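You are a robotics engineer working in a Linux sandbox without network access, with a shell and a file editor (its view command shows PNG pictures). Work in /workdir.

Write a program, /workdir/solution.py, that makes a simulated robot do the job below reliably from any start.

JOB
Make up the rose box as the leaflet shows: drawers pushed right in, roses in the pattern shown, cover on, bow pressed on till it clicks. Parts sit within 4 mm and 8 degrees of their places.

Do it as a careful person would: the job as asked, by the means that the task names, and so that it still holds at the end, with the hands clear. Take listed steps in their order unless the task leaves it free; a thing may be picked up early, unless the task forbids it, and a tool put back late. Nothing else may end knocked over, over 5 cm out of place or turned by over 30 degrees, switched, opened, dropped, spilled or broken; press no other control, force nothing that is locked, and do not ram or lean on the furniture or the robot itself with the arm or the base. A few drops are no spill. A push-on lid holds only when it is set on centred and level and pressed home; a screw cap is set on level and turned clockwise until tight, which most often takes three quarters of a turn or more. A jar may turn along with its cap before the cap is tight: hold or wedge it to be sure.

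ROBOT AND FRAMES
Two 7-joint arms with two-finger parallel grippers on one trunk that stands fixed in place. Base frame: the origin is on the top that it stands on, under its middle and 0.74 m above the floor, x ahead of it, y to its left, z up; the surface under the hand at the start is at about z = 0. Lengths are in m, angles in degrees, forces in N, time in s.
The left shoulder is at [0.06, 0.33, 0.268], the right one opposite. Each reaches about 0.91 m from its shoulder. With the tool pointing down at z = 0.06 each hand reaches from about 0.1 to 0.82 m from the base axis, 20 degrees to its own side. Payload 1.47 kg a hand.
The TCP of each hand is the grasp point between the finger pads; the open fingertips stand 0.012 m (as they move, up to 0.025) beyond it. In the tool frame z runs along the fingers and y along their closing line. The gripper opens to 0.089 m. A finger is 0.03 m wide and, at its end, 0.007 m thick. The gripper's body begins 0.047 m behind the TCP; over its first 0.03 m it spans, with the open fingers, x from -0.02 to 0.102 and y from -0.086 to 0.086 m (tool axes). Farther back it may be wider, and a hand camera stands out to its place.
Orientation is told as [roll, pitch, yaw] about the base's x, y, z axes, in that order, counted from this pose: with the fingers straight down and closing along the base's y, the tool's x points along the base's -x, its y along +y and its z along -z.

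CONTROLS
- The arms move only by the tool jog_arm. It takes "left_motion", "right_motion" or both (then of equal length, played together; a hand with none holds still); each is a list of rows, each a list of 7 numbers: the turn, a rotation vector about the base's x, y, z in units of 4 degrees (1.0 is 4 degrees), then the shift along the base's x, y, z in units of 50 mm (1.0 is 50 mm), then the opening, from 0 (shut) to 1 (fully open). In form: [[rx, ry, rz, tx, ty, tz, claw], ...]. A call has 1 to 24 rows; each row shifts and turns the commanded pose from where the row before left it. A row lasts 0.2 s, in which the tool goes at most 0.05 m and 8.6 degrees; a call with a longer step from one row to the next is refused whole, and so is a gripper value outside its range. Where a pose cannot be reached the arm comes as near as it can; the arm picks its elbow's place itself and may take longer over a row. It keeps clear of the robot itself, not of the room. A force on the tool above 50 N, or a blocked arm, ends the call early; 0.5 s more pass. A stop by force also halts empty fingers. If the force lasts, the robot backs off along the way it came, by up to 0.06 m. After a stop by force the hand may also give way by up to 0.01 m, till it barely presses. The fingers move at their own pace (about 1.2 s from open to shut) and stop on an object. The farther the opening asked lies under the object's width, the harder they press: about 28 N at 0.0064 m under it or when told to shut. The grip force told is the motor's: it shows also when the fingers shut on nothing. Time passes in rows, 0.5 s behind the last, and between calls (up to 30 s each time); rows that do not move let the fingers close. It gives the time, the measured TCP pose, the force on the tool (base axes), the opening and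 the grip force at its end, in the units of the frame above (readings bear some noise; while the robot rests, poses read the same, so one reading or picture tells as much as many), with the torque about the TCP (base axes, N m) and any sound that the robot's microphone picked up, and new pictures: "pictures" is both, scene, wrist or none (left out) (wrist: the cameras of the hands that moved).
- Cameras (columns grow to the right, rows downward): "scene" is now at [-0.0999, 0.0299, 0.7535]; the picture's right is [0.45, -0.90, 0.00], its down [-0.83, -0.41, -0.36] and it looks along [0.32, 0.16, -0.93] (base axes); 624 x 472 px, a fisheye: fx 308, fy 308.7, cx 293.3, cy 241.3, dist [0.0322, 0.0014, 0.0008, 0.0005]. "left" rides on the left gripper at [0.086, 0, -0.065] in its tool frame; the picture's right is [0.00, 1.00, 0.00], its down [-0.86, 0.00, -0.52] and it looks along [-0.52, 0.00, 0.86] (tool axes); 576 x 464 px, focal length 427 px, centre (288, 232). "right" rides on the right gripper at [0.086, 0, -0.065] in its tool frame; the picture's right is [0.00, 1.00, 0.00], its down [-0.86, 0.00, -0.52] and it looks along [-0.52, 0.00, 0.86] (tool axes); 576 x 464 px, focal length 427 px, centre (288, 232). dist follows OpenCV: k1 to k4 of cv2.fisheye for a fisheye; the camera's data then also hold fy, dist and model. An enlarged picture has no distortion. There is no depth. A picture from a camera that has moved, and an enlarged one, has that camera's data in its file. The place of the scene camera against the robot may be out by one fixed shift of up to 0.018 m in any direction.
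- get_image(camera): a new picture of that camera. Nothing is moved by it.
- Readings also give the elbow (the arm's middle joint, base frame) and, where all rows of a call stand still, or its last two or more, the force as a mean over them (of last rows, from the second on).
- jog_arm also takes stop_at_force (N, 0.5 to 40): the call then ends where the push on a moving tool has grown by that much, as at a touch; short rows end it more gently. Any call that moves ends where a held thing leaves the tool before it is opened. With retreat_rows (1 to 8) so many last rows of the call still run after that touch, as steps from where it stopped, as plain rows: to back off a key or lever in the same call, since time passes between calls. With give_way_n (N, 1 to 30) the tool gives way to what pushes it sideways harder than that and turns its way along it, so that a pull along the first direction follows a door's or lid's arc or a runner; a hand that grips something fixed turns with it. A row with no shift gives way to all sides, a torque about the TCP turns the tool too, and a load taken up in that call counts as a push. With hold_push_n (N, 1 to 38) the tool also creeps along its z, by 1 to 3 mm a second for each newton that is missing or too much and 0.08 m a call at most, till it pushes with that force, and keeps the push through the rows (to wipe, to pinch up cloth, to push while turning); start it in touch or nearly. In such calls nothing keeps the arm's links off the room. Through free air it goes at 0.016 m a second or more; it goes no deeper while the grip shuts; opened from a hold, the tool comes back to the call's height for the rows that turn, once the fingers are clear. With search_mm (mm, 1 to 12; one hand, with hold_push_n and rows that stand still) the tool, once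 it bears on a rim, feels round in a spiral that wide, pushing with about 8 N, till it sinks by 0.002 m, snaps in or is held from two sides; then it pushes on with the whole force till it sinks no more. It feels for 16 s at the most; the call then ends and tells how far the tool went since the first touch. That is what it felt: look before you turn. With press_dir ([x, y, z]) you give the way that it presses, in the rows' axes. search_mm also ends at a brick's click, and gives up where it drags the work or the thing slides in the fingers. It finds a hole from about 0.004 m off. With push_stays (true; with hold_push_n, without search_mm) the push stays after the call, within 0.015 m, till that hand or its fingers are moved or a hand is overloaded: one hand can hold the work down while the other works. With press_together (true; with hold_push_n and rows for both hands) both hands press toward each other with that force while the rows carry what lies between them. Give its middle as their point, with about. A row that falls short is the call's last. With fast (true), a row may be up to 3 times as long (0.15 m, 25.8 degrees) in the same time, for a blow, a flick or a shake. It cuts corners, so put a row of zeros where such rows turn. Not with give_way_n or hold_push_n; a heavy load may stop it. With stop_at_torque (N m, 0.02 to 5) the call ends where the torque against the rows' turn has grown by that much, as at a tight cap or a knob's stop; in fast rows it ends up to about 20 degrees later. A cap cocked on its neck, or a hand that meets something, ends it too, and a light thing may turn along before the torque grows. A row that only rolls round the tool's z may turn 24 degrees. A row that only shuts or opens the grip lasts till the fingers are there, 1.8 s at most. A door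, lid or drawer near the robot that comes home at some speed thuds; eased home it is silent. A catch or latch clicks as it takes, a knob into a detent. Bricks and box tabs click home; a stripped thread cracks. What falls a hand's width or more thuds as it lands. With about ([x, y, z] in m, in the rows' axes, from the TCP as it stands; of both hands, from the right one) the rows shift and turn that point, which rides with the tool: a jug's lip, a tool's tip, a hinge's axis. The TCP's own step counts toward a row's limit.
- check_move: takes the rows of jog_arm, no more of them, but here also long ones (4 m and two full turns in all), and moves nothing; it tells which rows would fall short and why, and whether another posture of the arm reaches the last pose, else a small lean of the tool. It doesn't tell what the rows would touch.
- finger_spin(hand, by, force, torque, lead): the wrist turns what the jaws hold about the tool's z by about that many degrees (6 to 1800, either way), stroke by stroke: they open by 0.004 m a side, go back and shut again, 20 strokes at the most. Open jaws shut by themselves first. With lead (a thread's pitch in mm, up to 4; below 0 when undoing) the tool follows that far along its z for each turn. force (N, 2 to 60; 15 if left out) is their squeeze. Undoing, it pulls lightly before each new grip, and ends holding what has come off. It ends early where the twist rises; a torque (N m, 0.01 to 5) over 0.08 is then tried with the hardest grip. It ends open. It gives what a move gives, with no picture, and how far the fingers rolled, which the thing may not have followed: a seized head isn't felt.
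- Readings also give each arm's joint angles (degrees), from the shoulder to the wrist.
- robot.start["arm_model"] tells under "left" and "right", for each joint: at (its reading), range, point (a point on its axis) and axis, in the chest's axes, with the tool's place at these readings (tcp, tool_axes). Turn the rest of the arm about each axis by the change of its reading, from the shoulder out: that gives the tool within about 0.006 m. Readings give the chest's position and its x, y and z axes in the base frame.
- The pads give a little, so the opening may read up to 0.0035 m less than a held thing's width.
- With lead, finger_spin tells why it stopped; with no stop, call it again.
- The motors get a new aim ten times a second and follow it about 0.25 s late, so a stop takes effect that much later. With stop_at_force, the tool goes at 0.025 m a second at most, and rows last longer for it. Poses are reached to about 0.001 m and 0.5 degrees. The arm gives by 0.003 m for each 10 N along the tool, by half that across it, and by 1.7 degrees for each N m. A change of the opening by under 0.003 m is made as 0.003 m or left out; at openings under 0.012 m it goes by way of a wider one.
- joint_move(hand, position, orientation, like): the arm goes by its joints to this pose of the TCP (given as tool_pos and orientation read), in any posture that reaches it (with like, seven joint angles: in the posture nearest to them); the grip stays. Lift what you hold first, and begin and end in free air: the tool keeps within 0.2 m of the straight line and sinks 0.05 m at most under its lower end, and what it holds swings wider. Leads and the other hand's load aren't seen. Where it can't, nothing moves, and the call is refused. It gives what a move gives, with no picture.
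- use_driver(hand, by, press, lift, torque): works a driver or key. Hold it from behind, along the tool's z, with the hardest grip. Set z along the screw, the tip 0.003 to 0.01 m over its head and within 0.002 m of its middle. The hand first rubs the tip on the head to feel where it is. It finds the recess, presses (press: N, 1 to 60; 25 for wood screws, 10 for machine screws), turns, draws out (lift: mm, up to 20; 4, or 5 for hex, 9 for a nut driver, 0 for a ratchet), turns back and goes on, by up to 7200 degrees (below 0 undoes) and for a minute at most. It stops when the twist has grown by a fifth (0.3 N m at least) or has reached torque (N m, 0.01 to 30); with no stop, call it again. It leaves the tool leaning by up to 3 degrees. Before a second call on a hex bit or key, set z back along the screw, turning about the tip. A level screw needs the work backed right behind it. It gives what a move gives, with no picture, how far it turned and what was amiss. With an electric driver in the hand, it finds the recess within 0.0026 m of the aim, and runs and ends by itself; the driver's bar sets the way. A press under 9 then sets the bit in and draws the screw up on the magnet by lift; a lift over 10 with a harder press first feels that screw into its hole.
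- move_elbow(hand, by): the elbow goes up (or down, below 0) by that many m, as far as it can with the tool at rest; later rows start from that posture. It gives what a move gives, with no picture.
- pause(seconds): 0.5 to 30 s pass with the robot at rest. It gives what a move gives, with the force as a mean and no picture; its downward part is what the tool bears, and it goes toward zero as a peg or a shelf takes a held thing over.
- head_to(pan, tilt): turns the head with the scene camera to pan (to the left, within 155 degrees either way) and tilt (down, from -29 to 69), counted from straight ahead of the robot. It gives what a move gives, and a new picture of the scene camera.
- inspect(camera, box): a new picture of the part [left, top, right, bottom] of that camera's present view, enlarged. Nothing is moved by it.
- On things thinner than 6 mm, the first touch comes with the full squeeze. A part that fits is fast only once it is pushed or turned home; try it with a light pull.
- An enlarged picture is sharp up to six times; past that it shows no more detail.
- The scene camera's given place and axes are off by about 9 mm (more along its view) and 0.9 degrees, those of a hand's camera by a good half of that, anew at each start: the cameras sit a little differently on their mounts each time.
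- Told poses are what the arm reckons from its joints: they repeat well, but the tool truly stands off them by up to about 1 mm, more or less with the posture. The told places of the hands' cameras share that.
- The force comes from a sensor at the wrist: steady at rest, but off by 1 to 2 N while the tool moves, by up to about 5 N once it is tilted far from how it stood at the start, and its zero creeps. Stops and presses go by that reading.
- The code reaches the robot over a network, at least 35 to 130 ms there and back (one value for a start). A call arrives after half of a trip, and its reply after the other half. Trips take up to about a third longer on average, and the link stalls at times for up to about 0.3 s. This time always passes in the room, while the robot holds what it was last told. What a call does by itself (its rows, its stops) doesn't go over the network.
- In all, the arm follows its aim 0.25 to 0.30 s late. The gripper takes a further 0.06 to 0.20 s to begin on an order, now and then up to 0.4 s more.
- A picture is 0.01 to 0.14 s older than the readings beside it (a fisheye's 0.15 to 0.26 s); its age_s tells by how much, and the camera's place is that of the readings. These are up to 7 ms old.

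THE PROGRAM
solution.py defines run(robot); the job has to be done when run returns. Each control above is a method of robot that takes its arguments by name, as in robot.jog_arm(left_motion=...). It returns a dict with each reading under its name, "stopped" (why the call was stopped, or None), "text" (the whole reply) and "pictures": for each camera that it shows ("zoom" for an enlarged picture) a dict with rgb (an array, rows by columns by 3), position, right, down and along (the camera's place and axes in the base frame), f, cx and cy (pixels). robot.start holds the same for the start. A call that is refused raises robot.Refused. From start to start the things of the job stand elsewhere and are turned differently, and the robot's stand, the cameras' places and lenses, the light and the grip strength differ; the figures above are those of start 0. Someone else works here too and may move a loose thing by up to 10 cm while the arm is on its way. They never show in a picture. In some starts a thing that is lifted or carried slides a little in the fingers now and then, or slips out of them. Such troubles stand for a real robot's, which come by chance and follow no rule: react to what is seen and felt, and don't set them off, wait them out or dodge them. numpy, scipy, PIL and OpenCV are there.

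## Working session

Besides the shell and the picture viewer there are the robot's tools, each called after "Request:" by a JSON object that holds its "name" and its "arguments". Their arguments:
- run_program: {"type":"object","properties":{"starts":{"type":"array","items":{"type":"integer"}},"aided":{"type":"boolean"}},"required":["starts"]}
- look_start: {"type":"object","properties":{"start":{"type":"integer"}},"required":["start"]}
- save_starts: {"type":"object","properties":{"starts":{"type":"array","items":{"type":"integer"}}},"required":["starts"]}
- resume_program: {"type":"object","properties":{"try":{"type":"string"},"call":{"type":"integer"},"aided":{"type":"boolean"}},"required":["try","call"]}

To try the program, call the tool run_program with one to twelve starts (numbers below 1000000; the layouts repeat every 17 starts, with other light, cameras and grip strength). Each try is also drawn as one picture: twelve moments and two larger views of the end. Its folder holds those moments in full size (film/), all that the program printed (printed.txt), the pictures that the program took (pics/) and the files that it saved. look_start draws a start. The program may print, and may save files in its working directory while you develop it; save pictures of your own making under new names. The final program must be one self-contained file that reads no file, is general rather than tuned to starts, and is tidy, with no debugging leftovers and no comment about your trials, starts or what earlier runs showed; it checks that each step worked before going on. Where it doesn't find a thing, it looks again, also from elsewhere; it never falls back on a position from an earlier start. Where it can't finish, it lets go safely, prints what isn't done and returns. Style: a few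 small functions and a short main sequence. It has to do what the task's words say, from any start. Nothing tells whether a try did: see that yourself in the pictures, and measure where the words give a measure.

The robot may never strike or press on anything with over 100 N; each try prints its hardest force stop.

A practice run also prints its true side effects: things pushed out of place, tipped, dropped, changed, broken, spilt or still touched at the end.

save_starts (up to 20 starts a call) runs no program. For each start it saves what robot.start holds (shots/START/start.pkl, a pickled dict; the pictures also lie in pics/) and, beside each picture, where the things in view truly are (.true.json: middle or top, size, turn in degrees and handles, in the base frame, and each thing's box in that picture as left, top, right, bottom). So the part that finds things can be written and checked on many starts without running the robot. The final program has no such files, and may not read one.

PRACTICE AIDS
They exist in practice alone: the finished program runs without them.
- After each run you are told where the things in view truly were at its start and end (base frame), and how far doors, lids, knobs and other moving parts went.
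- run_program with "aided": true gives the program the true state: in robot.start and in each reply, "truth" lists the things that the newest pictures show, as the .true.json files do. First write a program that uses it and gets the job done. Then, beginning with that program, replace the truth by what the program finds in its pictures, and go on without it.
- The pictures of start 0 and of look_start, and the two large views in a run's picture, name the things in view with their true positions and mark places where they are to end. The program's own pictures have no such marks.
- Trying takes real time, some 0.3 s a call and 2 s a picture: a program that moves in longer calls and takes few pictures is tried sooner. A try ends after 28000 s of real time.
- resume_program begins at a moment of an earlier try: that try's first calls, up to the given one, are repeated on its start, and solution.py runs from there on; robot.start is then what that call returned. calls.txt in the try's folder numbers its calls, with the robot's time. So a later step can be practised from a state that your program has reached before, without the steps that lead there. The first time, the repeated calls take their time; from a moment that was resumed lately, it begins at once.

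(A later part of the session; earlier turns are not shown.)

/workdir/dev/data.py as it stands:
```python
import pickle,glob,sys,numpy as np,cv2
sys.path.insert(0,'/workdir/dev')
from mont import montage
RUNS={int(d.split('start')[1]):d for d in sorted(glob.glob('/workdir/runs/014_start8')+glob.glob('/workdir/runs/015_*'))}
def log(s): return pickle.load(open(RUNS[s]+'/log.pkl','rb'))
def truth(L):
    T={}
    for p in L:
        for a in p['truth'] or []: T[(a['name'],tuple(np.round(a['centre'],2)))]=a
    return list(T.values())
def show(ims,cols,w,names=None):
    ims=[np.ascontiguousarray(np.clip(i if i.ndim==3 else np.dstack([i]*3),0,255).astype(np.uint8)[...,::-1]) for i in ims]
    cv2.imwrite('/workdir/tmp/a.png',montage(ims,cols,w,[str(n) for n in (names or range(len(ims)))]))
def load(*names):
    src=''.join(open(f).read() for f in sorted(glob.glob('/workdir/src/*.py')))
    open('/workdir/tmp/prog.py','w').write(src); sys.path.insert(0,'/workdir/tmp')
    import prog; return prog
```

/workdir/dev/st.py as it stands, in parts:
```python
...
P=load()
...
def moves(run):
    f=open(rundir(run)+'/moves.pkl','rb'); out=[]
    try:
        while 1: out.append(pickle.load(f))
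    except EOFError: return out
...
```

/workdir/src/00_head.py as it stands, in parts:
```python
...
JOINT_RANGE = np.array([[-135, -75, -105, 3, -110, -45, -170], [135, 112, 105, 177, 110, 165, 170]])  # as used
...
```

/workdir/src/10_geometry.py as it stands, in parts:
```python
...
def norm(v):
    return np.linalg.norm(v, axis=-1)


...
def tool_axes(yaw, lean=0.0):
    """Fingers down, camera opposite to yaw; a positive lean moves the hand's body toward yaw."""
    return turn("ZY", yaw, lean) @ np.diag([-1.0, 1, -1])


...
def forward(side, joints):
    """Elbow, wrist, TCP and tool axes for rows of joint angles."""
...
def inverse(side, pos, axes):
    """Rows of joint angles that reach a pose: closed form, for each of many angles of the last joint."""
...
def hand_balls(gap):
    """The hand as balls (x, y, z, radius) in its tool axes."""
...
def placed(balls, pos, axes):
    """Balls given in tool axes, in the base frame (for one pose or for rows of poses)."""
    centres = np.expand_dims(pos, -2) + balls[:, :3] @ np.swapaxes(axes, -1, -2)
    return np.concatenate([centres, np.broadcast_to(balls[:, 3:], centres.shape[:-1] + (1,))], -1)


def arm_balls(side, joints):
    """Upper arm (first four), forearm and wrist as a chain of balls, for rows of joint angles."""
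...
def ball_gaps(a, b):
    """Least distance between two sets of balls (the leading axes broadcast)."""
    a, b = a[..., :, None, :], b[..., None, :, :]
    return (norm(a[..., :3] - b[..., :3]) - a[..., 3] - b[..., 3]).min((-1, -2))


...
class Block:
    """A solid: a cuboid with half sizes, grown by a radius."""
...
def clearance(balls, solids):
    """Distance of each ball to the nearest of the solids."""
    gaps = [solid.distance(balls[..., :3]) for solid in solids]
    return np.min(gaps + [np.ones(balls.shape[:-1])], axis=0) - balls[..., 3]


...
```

View /workdir/tmp/a.png

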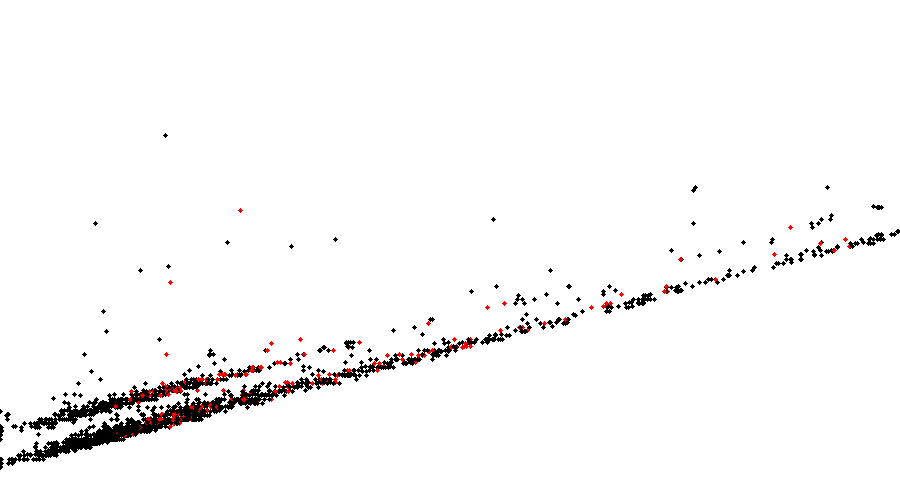

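```bash
cd /workdir/dev; cat > k17.py <<'EOF'
from st import *
rows=pickle.load(open('/workdir/tmp/jm.pkl','rb'))
def gaps(s,q):
    q=np.atleast_2d(q); L=P.arm_balls(s,q); H=P.placed(P.hand_balls(P.FULL_GAP),*P.forward(s,q)[2:])
    head=P.Block(np.array([-0.05,0.0,0.76]),(0,0,0),radius=0.0)
    return dict(mastL=P.clearance(L[:,3:],P.MAST).min(),mastH=P.clearance(H,P.MAST).min(),head=min(P.clearance(L,[head]).min(),P.clearance(H,[head]).min()),own=P.ball_gaps(H,L[:,:4]).min(),fore=P.ball_gaps(H,L[:,6:8]).min(),col=P.clearance(np.concatenate([H,L[:,4:]],1),P.COLUMNS).min())
for r in rows:
    if (r['run'],r['n']) in(('036_start16',356),('035_start16',59)):
        pos,ax=[p[0] for p in P.forward(r['s'],r['like'])[2:]]
        best=[]
        for f in np.arange(0.2,1.01,0.01):
            g=r['a']+(r['b']-r['a'])/f; p,a=[x[0] for x in P.forward(r['s'],g)[2:]]
            best.append((round(P.norm(p-pos),3),round(np.degrees(P.Rotation.from_matrix(a@ax.T).magnitude())),round(f,2),g.round()))
        print(r['run'],min(best,key=lambda b:b[0]+b[1]/300)); print('  goal',{k:round(float(v),3) for k,v in gaps(r['s'],r['like']).items()}); print('  path',{k:round(float(v),3) for k,v in gaps(r['s'],np.linspace(r['a'],r['like'],20)).items()})
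        Q=P.inverse(r['s'],pos,ax); print(Q[np.argsort(Q[:,6])][::9].round().astype(int))
EOF
python3 k17.py
```

```text
035_start16 (np.float64(0.004), 1, np.float64(0.52), array([ 24., -72.,  30., 146., -12.,  85.,  90.]))
  goal {'mastL': 0.039, 'mastH': 0.052, 'head': 0.213, 'own': 0.072, 'fore': 0.063, 'col': 0.11}
  path {'mastL': 0.016, 'mastH': 0.045, 'head': 0.213, 'own': 0.039, 'fore': 0.063, 'col': 0.071}
[[ 23 -74  31 147 -11  85  90]
 [ 46 -63  23 146 -25  92 108]
 [ 75 -55   9 143 -37 104 126]
 [109 -55  -8 140 -45 122 144]]
036_start16 (np.float64(0.055), 72, np.float64(0.65), array([ 79., -38., -47., 168., -51.,  -6.,  13.]))
  goal {'mastL': 0.15, 'mastH': 0.188, 'head': 0.294, 'own': 0.298, 'fore': 0.056, 'col': 0.21}
  path {'mastL': 0.15, 'mastH': 0.188, 'head': 0.293, 'own': 0.298, 'fore': 0.056, 'col': 0.21}
[[ -46  -72   70  119   65   98 -110]
 [ -33  -36   78  123   38   71  -92]
 [ -17  -13   70  125   14   61  -74]
 [ 118   -8  -59  125   -8   60  -56]
 [ -35   32  102  123  -34   68  -36]]
```

```bash
cd /workdir/dev; cat > k18.py <<'EOF'
from st import *
rows=pickle.load(open('/workdir/tmp/jm.pkl','rb'))
r=[r for r in rows if (r['run'],r['n'])==('036_start16',356)][0]
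P.JOINT_RANGE[:]=np.array([[-175,175],[-116,118],[-175,175],[-3,181],[-175,175],[-95,178],[-175,175]]).T
pos,ax=[p[0] for p in P.forward(r['s'],r['like'])[2:]]
Q=P.inverse(r['s'],pos,ax); d=Q-r['a']; s=r['b']-r['a']; f=(d@s/(d*d).sum(1)).clip(0,1); e=P.norm(d*f[:,None]-s)
for i in np.argsort(e)[:3]: print(Q[i].round(),f[i].round(2),e[i].round())
# the straight line of the tool
p0,a0=[p[0] for p in P.forward(r['s'],r['a'])[2:]]; p1,a1=[p[0] for p in P.forward(r['s'],r['b'])[2:]]
R=P.Rotation.from_matrix; print('turn so far',R(a1@a0.T).as_rotvec(degrees=True).round(),'whole',R(ax@a0.T).as_rotvec(degrees=True).round(), (p1-p0).round(3),(pos-p0).round(3))
# outliers right after another joint move
out=[]
for r in rows:
    if r['gap']==1 and not r['stop']:
        dq=abs(r['b']-r['a']).max(); ex=r['dt']-0.8-dq/52
        if ex>1.2 or r['pn']=='joint_move' and ex>0.45 and 0: out.append((r['run'],r['n'],r['pn'][:3],r['s'][0],round(ex,1),r['a'].round().astype(int),r['b'].round().astype(int)))
print(len(out))
for o in out[-25:]: print(*o)
EOF
python3 k18.py; grep -n "^35[3-6]\b" ../runs/036_start16/calls.txt | cut -c1-300
```

```text
[125. -10. -65. 125. -11.  60. -54.] 0.42 64.0
[129. -13. -69. 125. -13.  61. -52.] 0.42 64.0
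[133. -15. -72. 125. -16.  61. -50.] 0.42 64.0
turn so far [-20.  31. -96.] whole [-25. -77. 137.] [-0.081 -0.199  0.035] [-0.212 -0.345  0.084]
48
031_start4 486 jog r 1.2 [ 23  -9  51 141  10  46 -23] [ 14  -7  37 118  12  70 -95]
031_start6 441 joi l 1.6 [-22 -12  19  99   4  93 -94] [ -1  13  36  95  11  64 -60]
031_start8 67 jog l 12.4 [ 30 -36  19 153  13  62  95] [ 17 -56  24 147   8  57  99]
034_start10 71 jog r 3.2 [  4 -36  10 153   9  78   6] [ -8 -53  -2 118   0  92  21]
034_start10 277 jog l 1.4 [40 42 22 81 26 87 54] [46 24 21 83 14 71 69]
034_start11 447 jog l 14.6 [-30 -22  36 161  44  85  21] [-23 -12  19  99   4  92 -94]
034_start12 292 jog l 1.2 [  31  -25   32  141   26   88 -160] [-23 -12  20  99   4  92 -93]
034_start13 394 jog r 1.4 [ 51 -26   0 140   0  65 -32] [   1  -19  -48   98  -14   94 -122]
034_start14 176 jog r 1.3 [ 35 -30  17 153  10  55 -75] [ 59  10  15 118  -3  52  90]
034_start14 339 jog l 1.3 [ 13   1   2 126   0  53 -90] [ 37   1  27 120   0  60 -67]
034_start15 71 jog l 5.5 [ 37 -21  26 142  11  58 -73] [  5 -18  27 134  14  66 -85]
034_start16 478 jog l 1.7 [  33   39   39   99   24   70 -123] [-22 -12  19  99   4  92 -94]
034_start16 479 joi r 3.0 [ -54  -11   -5   99   -1   92 -134] [-71  25 -52 117 -19  90  30]
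034_start16 634 jog l 11.2 [ 35   1  46 135 -30  45 104] [ -27  -12   22   99    5   92 -139]
034_start16 649 jog r 1.4 [ 18 -33  47 155  21  60 136] [ 47 -30  18 161  12  48 -48]
035_start14 180 joi r 2.7 [-35 -12 -21  99  -4  92 -86] [ -57  -36  -20  134    9   85 -104]
035_start14 199 joi l 1.8 [ -28  -13   24   99    5   92 -140] [ -48  -30   22   84   28  123 -110]
035_start14 212 joi r 3.5 [-14 -15 -38  99  -9  93 -82] [ 32 -36   0 155  33  49 -78]
035_start14 277 jog r 1.4 [ 51 -28   2 152   1  55 -67] [ 57  10  17 119  -3  52  90]
035_start7 65 jog l 1.4 [  36  -39   16  156   12   63 -146] [  35  -48   30  142    3   85 -125]
035_start8 67 jog l 11.8 [ 27 -37  22 153  15  62  33] [  6 -19   1 113  -4  70 -40]
036_start0 75 jog r 4.1 [ 29   6  -8 128   1  46 -70] [  5 -32   1 144   0  68   6]
036_start0 85 jog r 2.3 [  5 -30   1 149   2  75   6] [-16 -32  12 121  27 103  24]
036_start7 62 jog l 4.0 [ 10 -48  38 154  30  70  17] [  1 -45  17 120   2  87 -30]
036_start9 178 jog l 3.5 [  30   30   22   95  -14   57 -123] [ 22 -46  34 162  23  79 -11]
353:353 584.6 s jog_arm
354:354 586.3 s jog_arm
355:355 587.3 s jog_arm
356:356 590.3 s joint_move
```

```bash
cd /workdir/dev; python3 - <<'EOF'
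from st import *
rows=pickle.load(open('/workdir/tmp/jm.pkl','rb'))
for r in rows:
    if r['stop']:
        d=r['like']-r['a']; s=r['b']-r['a']; f=(d@s/(d@d)); print(r['run'],r['n'],round(f,2),(s-f*d).round().astype(int),round(abs(d).max()))
m=[m for m in moves('036_start16') if m['n']==355][0]; print(m['r']['right_joint angles'],m['r']['left_joint angles'])
m=[m for m in moves('036_start16') if m['n']==356][0]; print(m['k'],m['r']['left_orientation'])
EOF
```

```text
026_start3 44 0.22 [ 2  1 -1  0 -1  0  1] 107
026_start3 97 0.21 [-1  0  0  0  0  0  0] 44
026_start3 418 0.89 [-4  1  4 -1  3  0 -2] 41
026_start3 446 0.98 [-4 -1  4  1  3 -1 -2] 34
026_start3 475 0.92 [-6 -1  6  1  3  0 -3] 34
026_start3 504 0.95 [-4 -1  5  1  3  0 -2] 34
026_start3 533 0.94 [ 0 -1  0  1  0 -1  0] 34
028_start9 301 0.24 [ 11   4 -27  18  13   7  14] 62
029_start9 603 0.45 [ 15 -22  -5  36  -4 -57  -8] 248
031_start7 27 0.92 [-1  1  2 -1  0  1  0] 101
031_start7 40 0.9 [ 4 -3 -3  5  0 -4  3] 126
031_start7 53 0.85 [ 3  0 -3 -1  1  1  0] 87
031_start7 66 0.94 [ 1 -3 -1  3 -1 -2  2] 128
031_start7 79 0.88 [ 1 -1 -1  1 -1  0  1] 123
031_start7 92 0.84 [ 1  0 -1 -1  0  2  0] 92
031_start7 105 0.89 [ 1  0 -1  0  0  1  1] 90
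031_start7 118 0.81 [ 1  0 -2  0  0  1  0] 85
031_start8 496 0.8 [-2 -4  2  3  1 -4 -2] 42
034_start16 835 0.87 [-2  1  1 -3  2  3 -2] 40
034_start16 837 0.52 [ 0 -1  1 -1  0  0  0] 51
035_start16 59 0.29 [  8   1  -5  -1 -13  -2  -3] 81
036_start16 356 0.43 [ -6 -27  -5  30 -20 -45   3] 197
[1.2, -19.1, -48.8, 98.4, -14.2, 94.3, -121.9] [47.4, 24.2, -21.8, 118.9, -48.7, 73.5, 139.3]
{'hand': 'left', 'position': [0.2995736031092588, -0.039751835440518676, 0.2087218684219822], 'orientation': [0.0, 0.0, 60.33610181335063], 'like': [107.98561203683857, -6.619071606190261, -49.482329635924486, 124.95122843788215, -5.837607916168565, 59.4906060955617, -58.0]} [-0.9, 27.4, 164.4]
```

```bash
cd /workdir/dev; python3 - <<'EOF'
from st import *
rows=pickle.load(open('/workdir/tmp/jm.pkl','rb'))
def ori(s,q):
    p,a=[x[0] for x in P.forward(s,q)[2:]]; return p.round(3),P.Rotation.from_matrix(a@P.tool_axes(0)).as_euler('xyz',degrees=True).round()
for r in rows:
    if (r['run'],r['n']) in(('036_start16',356),('029_start9',603),('034_start16',837),('026_start3',44),('031_start7',118),('031_start7',53)):
        d=r['like']-r['a']; s=r['b']-r['a']; f=(d@s/(d@d)); print(r['run'],r['n'],r['dt'],r['a'].round(),r['b'].round(),r['like'].round())
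        for name,q in(('start',r['a']),('stop',r['b']),('linear',r['a']+f*d),('end',r['like'])): print('   ',name,*ori(r['s'],q))
EOF
grep -A3 "^\[603" ../runs/029_start9/log.txt | cut -c1-200; grep -B8 "^\[603" ../runs/029_start9/log.txt | cut -c1-160 | head -8
```

```text
026_start3 44 1.7999999999999972 [  32.  -11.  -36.  131.    7.   83. -155.] [  30.  -15.  -30.  136.    5.   78. -131.] [ 14. -35.  -2. 154.   1.  59. -48.]
    start [0.363 0.313 0.197] [-0. 29. 30.]
    stop [0.357 0.293 0.193] [ 8. 23. 50.]
    linear [0.359 0.297 0.196] [ 7. 23. 51.]
    end [0.35  0.264 0.197] [  0.   3. 121.]
029_start9 603 3.5 [  19.   35.    2.   94.   48.   76. -130.] [ 29.   0.  20. 140.  19.  13. -26.] [  8.   7.  52. 115.  -6.  61. 118.]
    start [ 0.498 -0.015  0.127] [ 1. 50. 53.]
    stop [ 0.403 -0.053  0.165] [  0.  28. 123.]
    linear [ 0.401 -0.053  0.167] [ 32.  -7. 133.]
    end [ 0.313 -0.085  0.209] [   0.    0. -125.]
031_start7 53 2.4000000000000057 [ -63.  -42.   -2.  137.    8.  104. -153.] [-60.  20.   1.  87.  17.  69. -80.] [-62.  30.   5.  79.  18.  61. -66.]
    start [0.171 0.481 0.313] [ 0. 21. 90.]
    stop [0.417 0.811 0.269] [ -1.  17. 165.]
    linear [0.415 0.814 0.27 ] [ -2.  17. 165.]
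    end [0.455 0.865 0.234] [ -0.  21. 180.]
031_start7 118 2.299999999999983 [ -63.  -42.   -2.  137.    8.  104. -154.] [ -61.   26.   -1.   72.   18.   87. -106.] [-62.  43.   1.  57.  20.  81. -94.]
    start [0.17  0.481 0.313] [-0. 21. 90.]
    stop [0.404 0.807 0.292] [  0.  18. 138.]
    linear [0.407 0.809 0.291] [ -0.  19. 138.]
    end [0.456 0.867 0.234] [  0.  21. 150.]
034_start16 837 1.699999999999818 [ 24.   8.   8. 112.   2.  61.  95.] [ 46. -12.   5. 138.   1.  53. 111.] [ 66. -28.   1. 163.   1.  45. 126.]
    start [ 0.476 -0.057  0.2  ] [  1.  -2. 116.]
    stop [ 0.305 -0.021  0.18 ] [ -1.  -0. 119.]
    linear [ 0.304 -0.03   0.169] [  1.   0. 118.]
    end [ 0.17  -0.07   0.117] [  0.  -0. 120.]
036_start16 356 3.0 [ 47.  24. -22. 119. -49.  74. 139.] [ 68. -16. -38. 151. -50.  22.  57.] [108.  -7. -49. 125.  -6.  59. -58.]
    start [0.512 0.305 0.125] [ -0.  60. -96.]
    stop [0.431 0.107 0.16 ] [ -1.  27. 164.]
    linear [0.454 0.143 0.158] [-36.  10. 175.]
    end [ 0.3   -0.04   0.209] [ 0.  0. 60.]
[603 952s]    text: heard: thud
[603 952s]    text: stopped (left hand): the held thing left the tool; the commanded pose is now the measured one
[603 952s] TROUBLE the left hand has lost hold of the white | call:815 < swing:966 < <genexpr>:1013 < travel:1013
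[623 977s] surveyed walls [0.71, 0.48] missing {} real 776s
[623 977s] == restore_room real 776 cpu 109
[623 977s] drawers at [1.0]
[592 934s] surveyed walls [0.71, 0.48] missing {} real 742s
[592 934s] == restore_room real 742 cpu 103
[592 934s] drawers at [1.0, 0.6]
[592 934s] == fetch [10] real 742 cpu 103
[592 934s] drawers at [1.0, 0.6]
[592 934s] plan white(0.489,-0.028,0.019 y52 t80 s0.48)<0.2,-0.0 t80> left 10 5.6 150
[596 940s] hover white(0.489,-0.027,0.019 y52 t80 s0.45)<0.2,0.5 t80> [-0.0001 -0.0001  0.    ] 0.6
[602 948s] REFUSED joint_move left [ 0.31 -0.09  0.21] [ 50.   4.   9. 115.  -1.  61. 114.] it found no way there; nothing moved
```

```bash
cd /workdir && wc -l src/* && cat src/20_arm.py
```

```text
    55 src/00_head.py
   166 src/10_geometry.py
   143 src/15_camera.py
   303 src/16_things.py
    94 src/17_table.py
   354 src/20_arm.py
   227 src/30_survey.py
   274 src/40_handling.py
   254 src/50_fitting.py
   144 src/60_room.py
   114 src/90_main.py
  2128 total


# ---------------------------------------------------------------- arms

@dataclass(eq=False)
class Move:
    """A way to do a step: the arm travels to the first pose and jogs through the others."""
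    arm: "Arm"
    poses: list
    cost: float = 0.0
    gap: float = FULL_GAP
    held: Thing = None  # what the hand holds, in its tool axes
    lift: float = 0.0  # by which the arm goes up from the last pose, if it doesn't go back the way it came
    postures: np.ndarray = None


def hand_with(gap, held):
    return np.r_[hand_balls(gap), held.balls()] if held else hand_balls(gap)


def closeness(move, solids):
    """A cost for bringing the hand, and what it holds on the way to the last pose, near to things."""
    hands = [hand_with(move.gap, move.held)] * max(len(move.poses) - 1, 1) + [hand_balls(move.gap)]
    balls = np.concatenate([placed(hand, *pose) for hand, pose in zip(hands, move.poses)])
    gaps = np.min([clearance(balls, solids), clearance(balls, COLUMNS) - 0.014, balls[:, 2] - balls[:, 3] + 0.003], 0)
    cost = 25 * (0.008 - gaps).clip(0).sum() + 300 * (-gaps).clip(0).sum()
    cost += min(5.0, 60 * (0.005 - move.arm.table.clutter_gaps(balls)).clip(0).sum())
    return cost if gaps.min() > -0.003 else np.inf


def likeness(move, other):
    """Whether two moves end in much the same pose of the same arm."""
    (pos, axes), (other_pos, other_axes) = move.poses[-1], other.poses[-1]
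    return move.arm is other.arm and norm(pos - other_pos) < 0.02 and abs(axes - other_axes).max() < 0.4


def ranked(moves, ignore=()):
    """Those of the moves that can be made, the cheapest first in closeness to things and in posture."""
    moves = [move for move in moves if all(norm(pos - SHOULDER[move.arm.side]) < 0.88 for pos, _ in move.poses)]
    solids = moves[0].arm.table.solids(ignore) if moves else []
    for move in moves:
        move.cost += closeness(move, solids) + 0.1 * (1 - move.arm.axes[:, 0] @ move.poses[0][1][:, 0])
        move.cost += 2.5 * sum(likeness(move, failed) for failed in move.arm.table.failed)
    waiting, ready = sorted((move for move in moves if move.cost < WORST_COST), key=lambda move: move.cost), []
    while waiting or ready:
        if waiting and not (ready and ready[0].cost < waiting[0].cost + 0.6):
            move = waiting.pop(0)
            move.cost += move.arm.choose_postures(move, solids)
            ready = sorted(ready + [move] * int(move.cost < WORST_COST), key=lambda move: move.cost)
        else:
            yield ready.pop(0)


def best_move(moves, ignore=()):
    return next(ranked(moves, ignore), None)


class Arm:
    """One arm with its hand and its camera."""

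    def __init__(self, side, robot, readings, table):
        self.side, self.robot, self.readings, self.table = side, robot, readings, table
        self.other = None
        self.asked_gap, self.held = FULL_GAP, None
        self.home, self.resting = None, False
        self.clicked = False  # whether a click was heard in a move of this arm
        self.camera = Camera()

    pos = property(lambda self: np.array(self.readings[self.side + "_tool_pos"]))
    axes = property(lambda self: turn("xyz", *self.readings[self.side + "_orientation"]) @ tool_axes(0))
    joints = property(lambda self: np.array(self.readings[self.side + "_joint angles"]))
    gap = property(lambda self: self.readings[self.side + "_finger_gap"])
    load = property(lambda self: self.held.carried(self.pos, self.axes))

    def call(self, control, **arguments):
        """Uses a control; tells why it was stopped, if it was."""
        self.readings.update(getattr(self.robot, control)(**arguments))
        self.resting = False
        self.clicked |= any(sound in self.readings["text"].partition("heard")[2] for sound in ("snap", "click"))
        for arm in (self, self.other):
            if arm.held and arm.gap < arm.asked_gap + 0.0018:
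                kind, arm.held = arm.held.kind, None
                raise Trouble(f"the {arm.side} hand has lost hold of the {NAMES[kind]}")
        return self.readings["stopped"]

    def nears_wall(self, pos, axes):
        """Whether the elbow, which the robot places itself in a jog, would drift against a wall."""
        gaps = clearance(arm_balls(self.side, follow(self.side, self.joints, pos, axes))[:, 3:], self.table.walls).min(1)
        return gaps.min() < min(gaps[0] - 0.002, 0)

    def jog(self, pos=None, axes=None, step=0.03, rows=1, **options):
        """Goes straight to a pose; tells why it was stopped, if it was."""
        pos, axes = self.pos if pos is None else pos, self.axes if axes is None else axes
        if self.nears_wall(pos, axes):
            raise Trouble(f"the {self.side} elbow would come too near to a wall")
        shift, spin = pos - self.pos, Rotation.from_matrix(axes @ self.axes.T).as_rotvec(degrees=True)
        count = int(np.ceil(max(rows, norm(shift) / step, norm(spin) / 6)))
        row = [float(v) for v in (*spin / count / 4, *shift / count / 0.05, self.asked_gap / FULL_GAP)]
        for done in range(0, count, 24):
            stopped = self.call("jog_arm", **{self.side + "_motion": [row] * min(24, count - done)}, **options)
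            if stopped:
                return stopped
        return None

    def go(self, pos, axes=None, step=0.03):
        """Goes a short way to a pose through free air; by the joints, where the elbow has to be kept off a wall."""
        axes = self.axes if axes is None else axes
        if self.nears_wall(pos, axes):
            choices = inverse(self.side, pos, axes)
            choices = choices[clearance(arm_balls(self.side, choices)[:, 3:], self.table.walls).min(1) > 0]
            if len(choices) and self.swing(choices[norm(choices - self.joints).argmin()], pos, axes):
                return
        for _ in range(2):
            stopped = self.jog(pos, axes, step)
            if norm(self.pos - pos) < 0.004:
                return
            if stopped and "left the tool" not in stopped:
                break
        raise Trouble(f"the {self.side} arm was held up")

    def feel(self, pos, axes=None, force=3.0, step=0.005, expected=0.008):
        """Goes slowly toward a pose; tells whether it touched something.

        Farther from the pose than a touch is expected, it takes two stops at one place to count as one.
        """
        for attempt in range(4):
            before = self.pos
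            if not self.jog(pos, axes, step, stop_at_force=force):
                return False
            if "blocked" in self.readings["stopped"]:
                raise Trouble(f"the {self.side} arm was held up")
            if norm(self.pos - pos) < expected or attempt and norm(self.pos - before) < 0.003:
                break
        return True

    def set_gap(self, gap):
        """Asks the fingers for a gap and gives the one that they reach."""
        if abs(gap - self.asked_gap) > 1e-4:
            self.asked_gap = gap
            self.jog()
        return self.gap

    def lowest(self):
        """The height of the fingers' lowest point."""
        balls = placed(hand_balls(self.gap), self.pos, self.axes)
        return (balls[:, 2] - balls[:, 3]).min()

    def release(self, gap):
        thing, self.held = self.load, None
        self.set_gap(gap)
        return thing

    def hide_in(self, view):
        """Marks the arm and what it holds as not seen."""
        own = view.camera is self.camera
        model = hand_balls(self.gap)
        hand = placed(model, self.pos, self.axes)
        chain = np.r_[arm_balls(self.side, self.joints)[0], hand[[4, 3, 0]]]
        for link in range(3 if own else len(chain) - 1):
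            view.hide(chain[link:link + 2])
        for side in (-1, 1):
            view.hide(hand[(side * model[:, 1] > 0) & (model[:, 0] < 0.05) & (model[:, 2] > -0.06)])
        if self.held and not (own and (self.held.is_rose or self.held.kind == "cover")):
            view.hide(self.load.balls() + [0, 0, 0, 0.004])

    def view(self):
        view = View(self.camera, self.robot.get_image(camera=self.side)["pictures"][self.side])
        hide_robot(view, (self, self.other))
        return view

    def balls(self, joints):
        hand = placed(hand_with(self.gap, self.held), *forward(self.side, joints)[2:])
        return np.r_[arm_balls(self.side, joints)[0], hand[0], [[*SHOULDER[self.side], 0.075]]]

    def link_gaps(self, joints, solids, other_joints):
        """For rows of joint angles: the least room between the links and the room or the robot."""
        links = arm_balls(self.side, joints)
        hand = hand_balls(FULL_GAP)
        hand = placed(hand[hand[:, 3] > 0.014], *forward(self.side, joints)[2:])
        return np.min([clearance(links[:, 3:], solids).min(1), (links[:, 3:, 2] - links[:, 3:, 3]).min(1) - 0.03,
                       ball_gaps(np.concatenate([links, hand], 1), self.other.balls(other_joints)) - 0.03,
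                       ball_gaps(hand, links[:, :4]) - 0.008, ball_gaps(links[:, -1:], links[:, :3]) + 0.02,
                       ball_gaps(hand, links[:, 6:8]) - 0.012, clearance(hand, [BEHIND]).min(1)], axis=0)

    def posture_cost(self, joints, solids):
        gaps = self.link_gaps(joints, solids, self.other.home.postures[0] if self.other.home else self.other.joints)
        limit = np.minimum(joints - JOINT_RANGE[0], JOINT_RANGE[1] - joints).min(1)
        elbow = forward(self.side, joints)[0]
        return (np.where(gaps < 0, np.inf, 25 * (0.04 - gaps).clip(0)) + 0.12 * (15 - limit).clip(0)
                + 4 * (0.57 - elbow[:, 2]) + 0.004 * abs(joints[:, [2, 4]]).sum(1) + 0.04 * (55 - joints[:, 3]).clip(0)
                + 0.04 * (-45 - joints[:, 1]).clip(0))

    def choose_postures(self, move, solids):
        """Ranks the postures to begin a move in, and gives the cost of the best.

        In a jog the robot picks the posture itself, taken here as the nearest one. Where that one is not clear,
        another can be had at a cost, except on the way to the last pose.
        """
        stops, (pos, axes) = [], move.poses[-1]
        for pose in [(pos + move.lift * UP, axes)] * bool(move.lift) + move.poses[::-1]:
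            choices = inverse(self.side, *pose)
            if not len(choices):
                return np.inf
            stops.insert(0, (choices, self.posture_cost(choices, solids)))
        first, cost = joints, _ = stops[0]
        for number, (choices, costs) in enumerate(stops[1:] + ([] if move.lift else stops[-2::-1]), 2):
            steps = norm(joints[:, None] - choices[None])
            costs = costs + 0.03 * (steps - 60).clip(0) + 2 * (steps > steps.min(1, keepdims=True))
            picks = (steps + 1000 * (np.isinf(costs) & (number != len(move.poses)))).argmin(1)
            cost, joints = np.maximum(cost, costs[np.arange(len(picks)), picks]), choices[picks]
        cost = cost + 0.001 * abs(first - self.joints).sum(1)
        order = np.argsort(cost)
        move.postures = first[order[cost[order] < cost.min() + 1]][:18:3]
        return cost.min()

    def margins(self, joints):
        """For rows of joint angles: by how much the hand and the links keep more than their distance from things."""
        solids, poses = self.table.solids(), forward(self.side, joints)[2:]
        hand = placed(hand_with(self.gap, self.held), *poses)
        load = placed(self.held.balls() if self.held else np.zeros((1, 4)), *poses)
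        return np.array([clearance(hand, solids).min(1) - 0.02, self.table.clutter_gaps(hand).min(1) - 0.01,
                         hand[..., 2].min(1) - 0.155, self.link_gaps(joints, solids, self.other.joints) - 0.01,
                         ball_gaps(load, arm_balls(self.side, joints)[:, :4]) - 0.04,
                         ball_gaps(load, self.other.balls(self.other.joints)) - 0.04])

    def way_is_clear(self, start, end):
        """Whether a move by the joints stays near the straight line, and no nearer to things than at its ends."""
        joints = np.linspace(start, end, 17)
        pos = forward(self.side, joints)[2]
        off_line = norm(pos[:, None] - np.linspace(pos[0], pos[-1], 17)).min(1).max()
        if off_line > 0.18 or pos[:, 2].min() < pos[[0, -1], 2].min() - 0.04:
            return False
        margins = self.margins(joints)
        return (margins.min(1) > margins[:, [0, -1]].min(1).clip(None, 0) - 0.004).all()

    def swing(self, joints, pos, axes):
        """A move by the joints; tells whether the robot made it, and in that posture."""
        orientation = Rotation.from_matrix(axes @ tool_axes(0)).as_euler("xyz", degrees=True)
        try:
            stopped = self.call("joint_move", hand=self.side, position=pos.tolist(),
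                                orientation=orientation.tolist(), like=joints.tolist())
        except self.robot.Refused:
            return False
        if stopped:
            if "force" in stopped:
                self.table.struck.append(Block(self.pos - 0.1 * self.axes[:, 2], (0, 0, 0), radius=0.05))
            raise Trouble(f"the {self.side} arm was held up")
        return norm(np.subtract(*forward(self.side, [joints, self.joints])[0])) < 0.04

    def vias(self, goal):
        """Postures that may lead round things: above here and above the goal, high ones, and some in between."""
        vias, ends = [], np.array([self.joints, goal])
        for joints, pos, axes in zip(ends, *forward(self.side, ends)[2:]):
            above = inverse(self.side, pos + 0.1 * UP, axes)
            vias += list(above[np.argsort(norm(above - joints))[:1]])
        turns = [heading(pos - SHOULDER[self.side]) * JOINT_SIGN[self.side][0] for pos in forward(self.side, ends)[2]]
        for (lean, bend), base, roll in product(((-15, 110), (5, 75)), (np.mean(turns), *turns, 0), ends[:, 6]):
            vias.append([base, lean, 0, bend, 0, 180 - lean - bend, roll])
        between = np.linspace(*ends, 60) + np.random.default_rng(0).normal([0, -5, 0, -15, 0, 15, 0], 18, (60, 7))
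        vias = np.vstack([vias, between[between[:, 1] > min(-45, *ends[:, 1])].clip(*JOINT_RANGE)])
        return vias[(self.margins(vias).T >= self.margins(ends).min(1).clip(None, 0)).all(1)]

    def route(self, goals, barred):
        """The postures along a short and clear way to one of the goals, none of them barred; empty if there is none."""
        nodes = np.vstack([self.joints, goals, self.vias(goals[0])])
        lengths = norm((nodes[:, None] - nodes[None]) * [1, 1, 1, 1, 1, 1, 0.4]) + 40
        ahead = np.r_[0, 3 * np.arange(len(goals)), lengths[len(goals) + 1:, 1:len(goals) + 1].min(1)]
        done = {i for i, node in enumerate(nodes) if i and any(abs(node - posture).max() < 3 for posture in barred)}
        queue, checks = [(0.0, [0])], 0
        while queue and checks < 500:
            cost, way = heappop(queue)
            last = way[-1]
            if last in done:
                continue
            checks += 1
            if last == 0 or self.way_is_clear(*nodes[way[-2:]]):
                if 0 < last <= len(goals):
                    return list(nodes[way[1:]])
                done.add(last)
                for node in set(range(len(nodes))) - done:
                    heappush(queue, (cost - ahead[last] + lengths[last, node] + ahead[node], way + [node]))
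        return []

    def travel(self, move):
        """Takes the arm through free air to the first pose of a move; tells whether it got there."""
        barred = []
        while len(barred) < 4:
            way = self.route(move.postures, barred)
            poses = [[part[0] for part in forward(self.side, via)[2:]] for via in way[:-1]] + move.poses[:1]
            refused = next((joints for joints, pose in zip(way, poses) if not self.swing(joints, *pose)), None)
            if refused is None:
                return bool(way)
            barred.append(refused)
        return False

    def rise(self, height):
        if self.pos[2] < height - 0.002:
            above = at_height(self.pos, height)
            if self.nears_wall(above, self.axes):
                return self.go(above)
            self.jog(above, step=0.01, stop_at_force=15)

    def choose_home(self):
        """Picks a place to rest: high, to the arm's own side and away from the box."""
        outward = -JOINT_SIGN[self.side][0]
        options = []
        for angle, spin in product(range(-15, 91, 15), (45, 90)):
            pos = at_height(SHOULDER[self.side], 0.41) + turn("Z", outward * angle) @ [0.41, 0, 0]
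            near = max(0, 0.6 - norm(pos[:2] - self.table.box.pos[:2])) if self.table.box else 0
            cost = 8 * near + abs(angle - (0 if self.side == "left" else 30)) / 60
            options.append(Move(self, [(pos, tool_axes(outward * (angle + spin)))], cost, self.gap, self.held))
        self.home, self.resting = best_move(options) or self.home, False

    def rest(self):
        if not self.resting and not self.travel(self.home):
            raise Trouble(f"the {self.side} arm finds no way to its rest")
        self.resting = True


def hide_robot(view, arms):
    for arm in arms:
        arm.hide_in(view)
    for solid in MAST:
        view.hide(solid.corners())


def begin(moves, ignore=()):
    """Takes an arm to the first pose of the best move that it finds a way to; gives that move, or None."""
    for move in islice(ranked(moves, ignore), 4):
        move.arm.other.rest()
        move.arm.table.move = move
        if move.arm.travel(move):
            return move
        move.arm.table.failed.append(move)
    return None


def aimed(axes, target, distance, slant=CAMERA_TILT):
    """The tool's pose in which its camera sees the target, at that slant to the fingers."""
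    return target - axes @ (CAMERA_PLACE + distance * turn("Y", -slant)[:, 2]), axes


def look_moves(arms, target, distance, elevations=(88, 72, 59), yaws=range(0, 360, 30)):
    """Moves that point a free hand's camera at a target."""
    for arm, elevation, yaw in product(arms, elevations, yaws):
        if not arm.held:
            pose = aimed(tool_axes(yaw, elevation - 90 + CAMERA_TILT), target, distance)
            yield Move(arm, [pose], 0.03 * abs(elevation - elevations[0]) + 0.3 * arm.resting)


def look(moves):
    """The picture from the best of some moves, or None if none can be made."""
    move = begin(moves)
    return move and move.arm.view()
```

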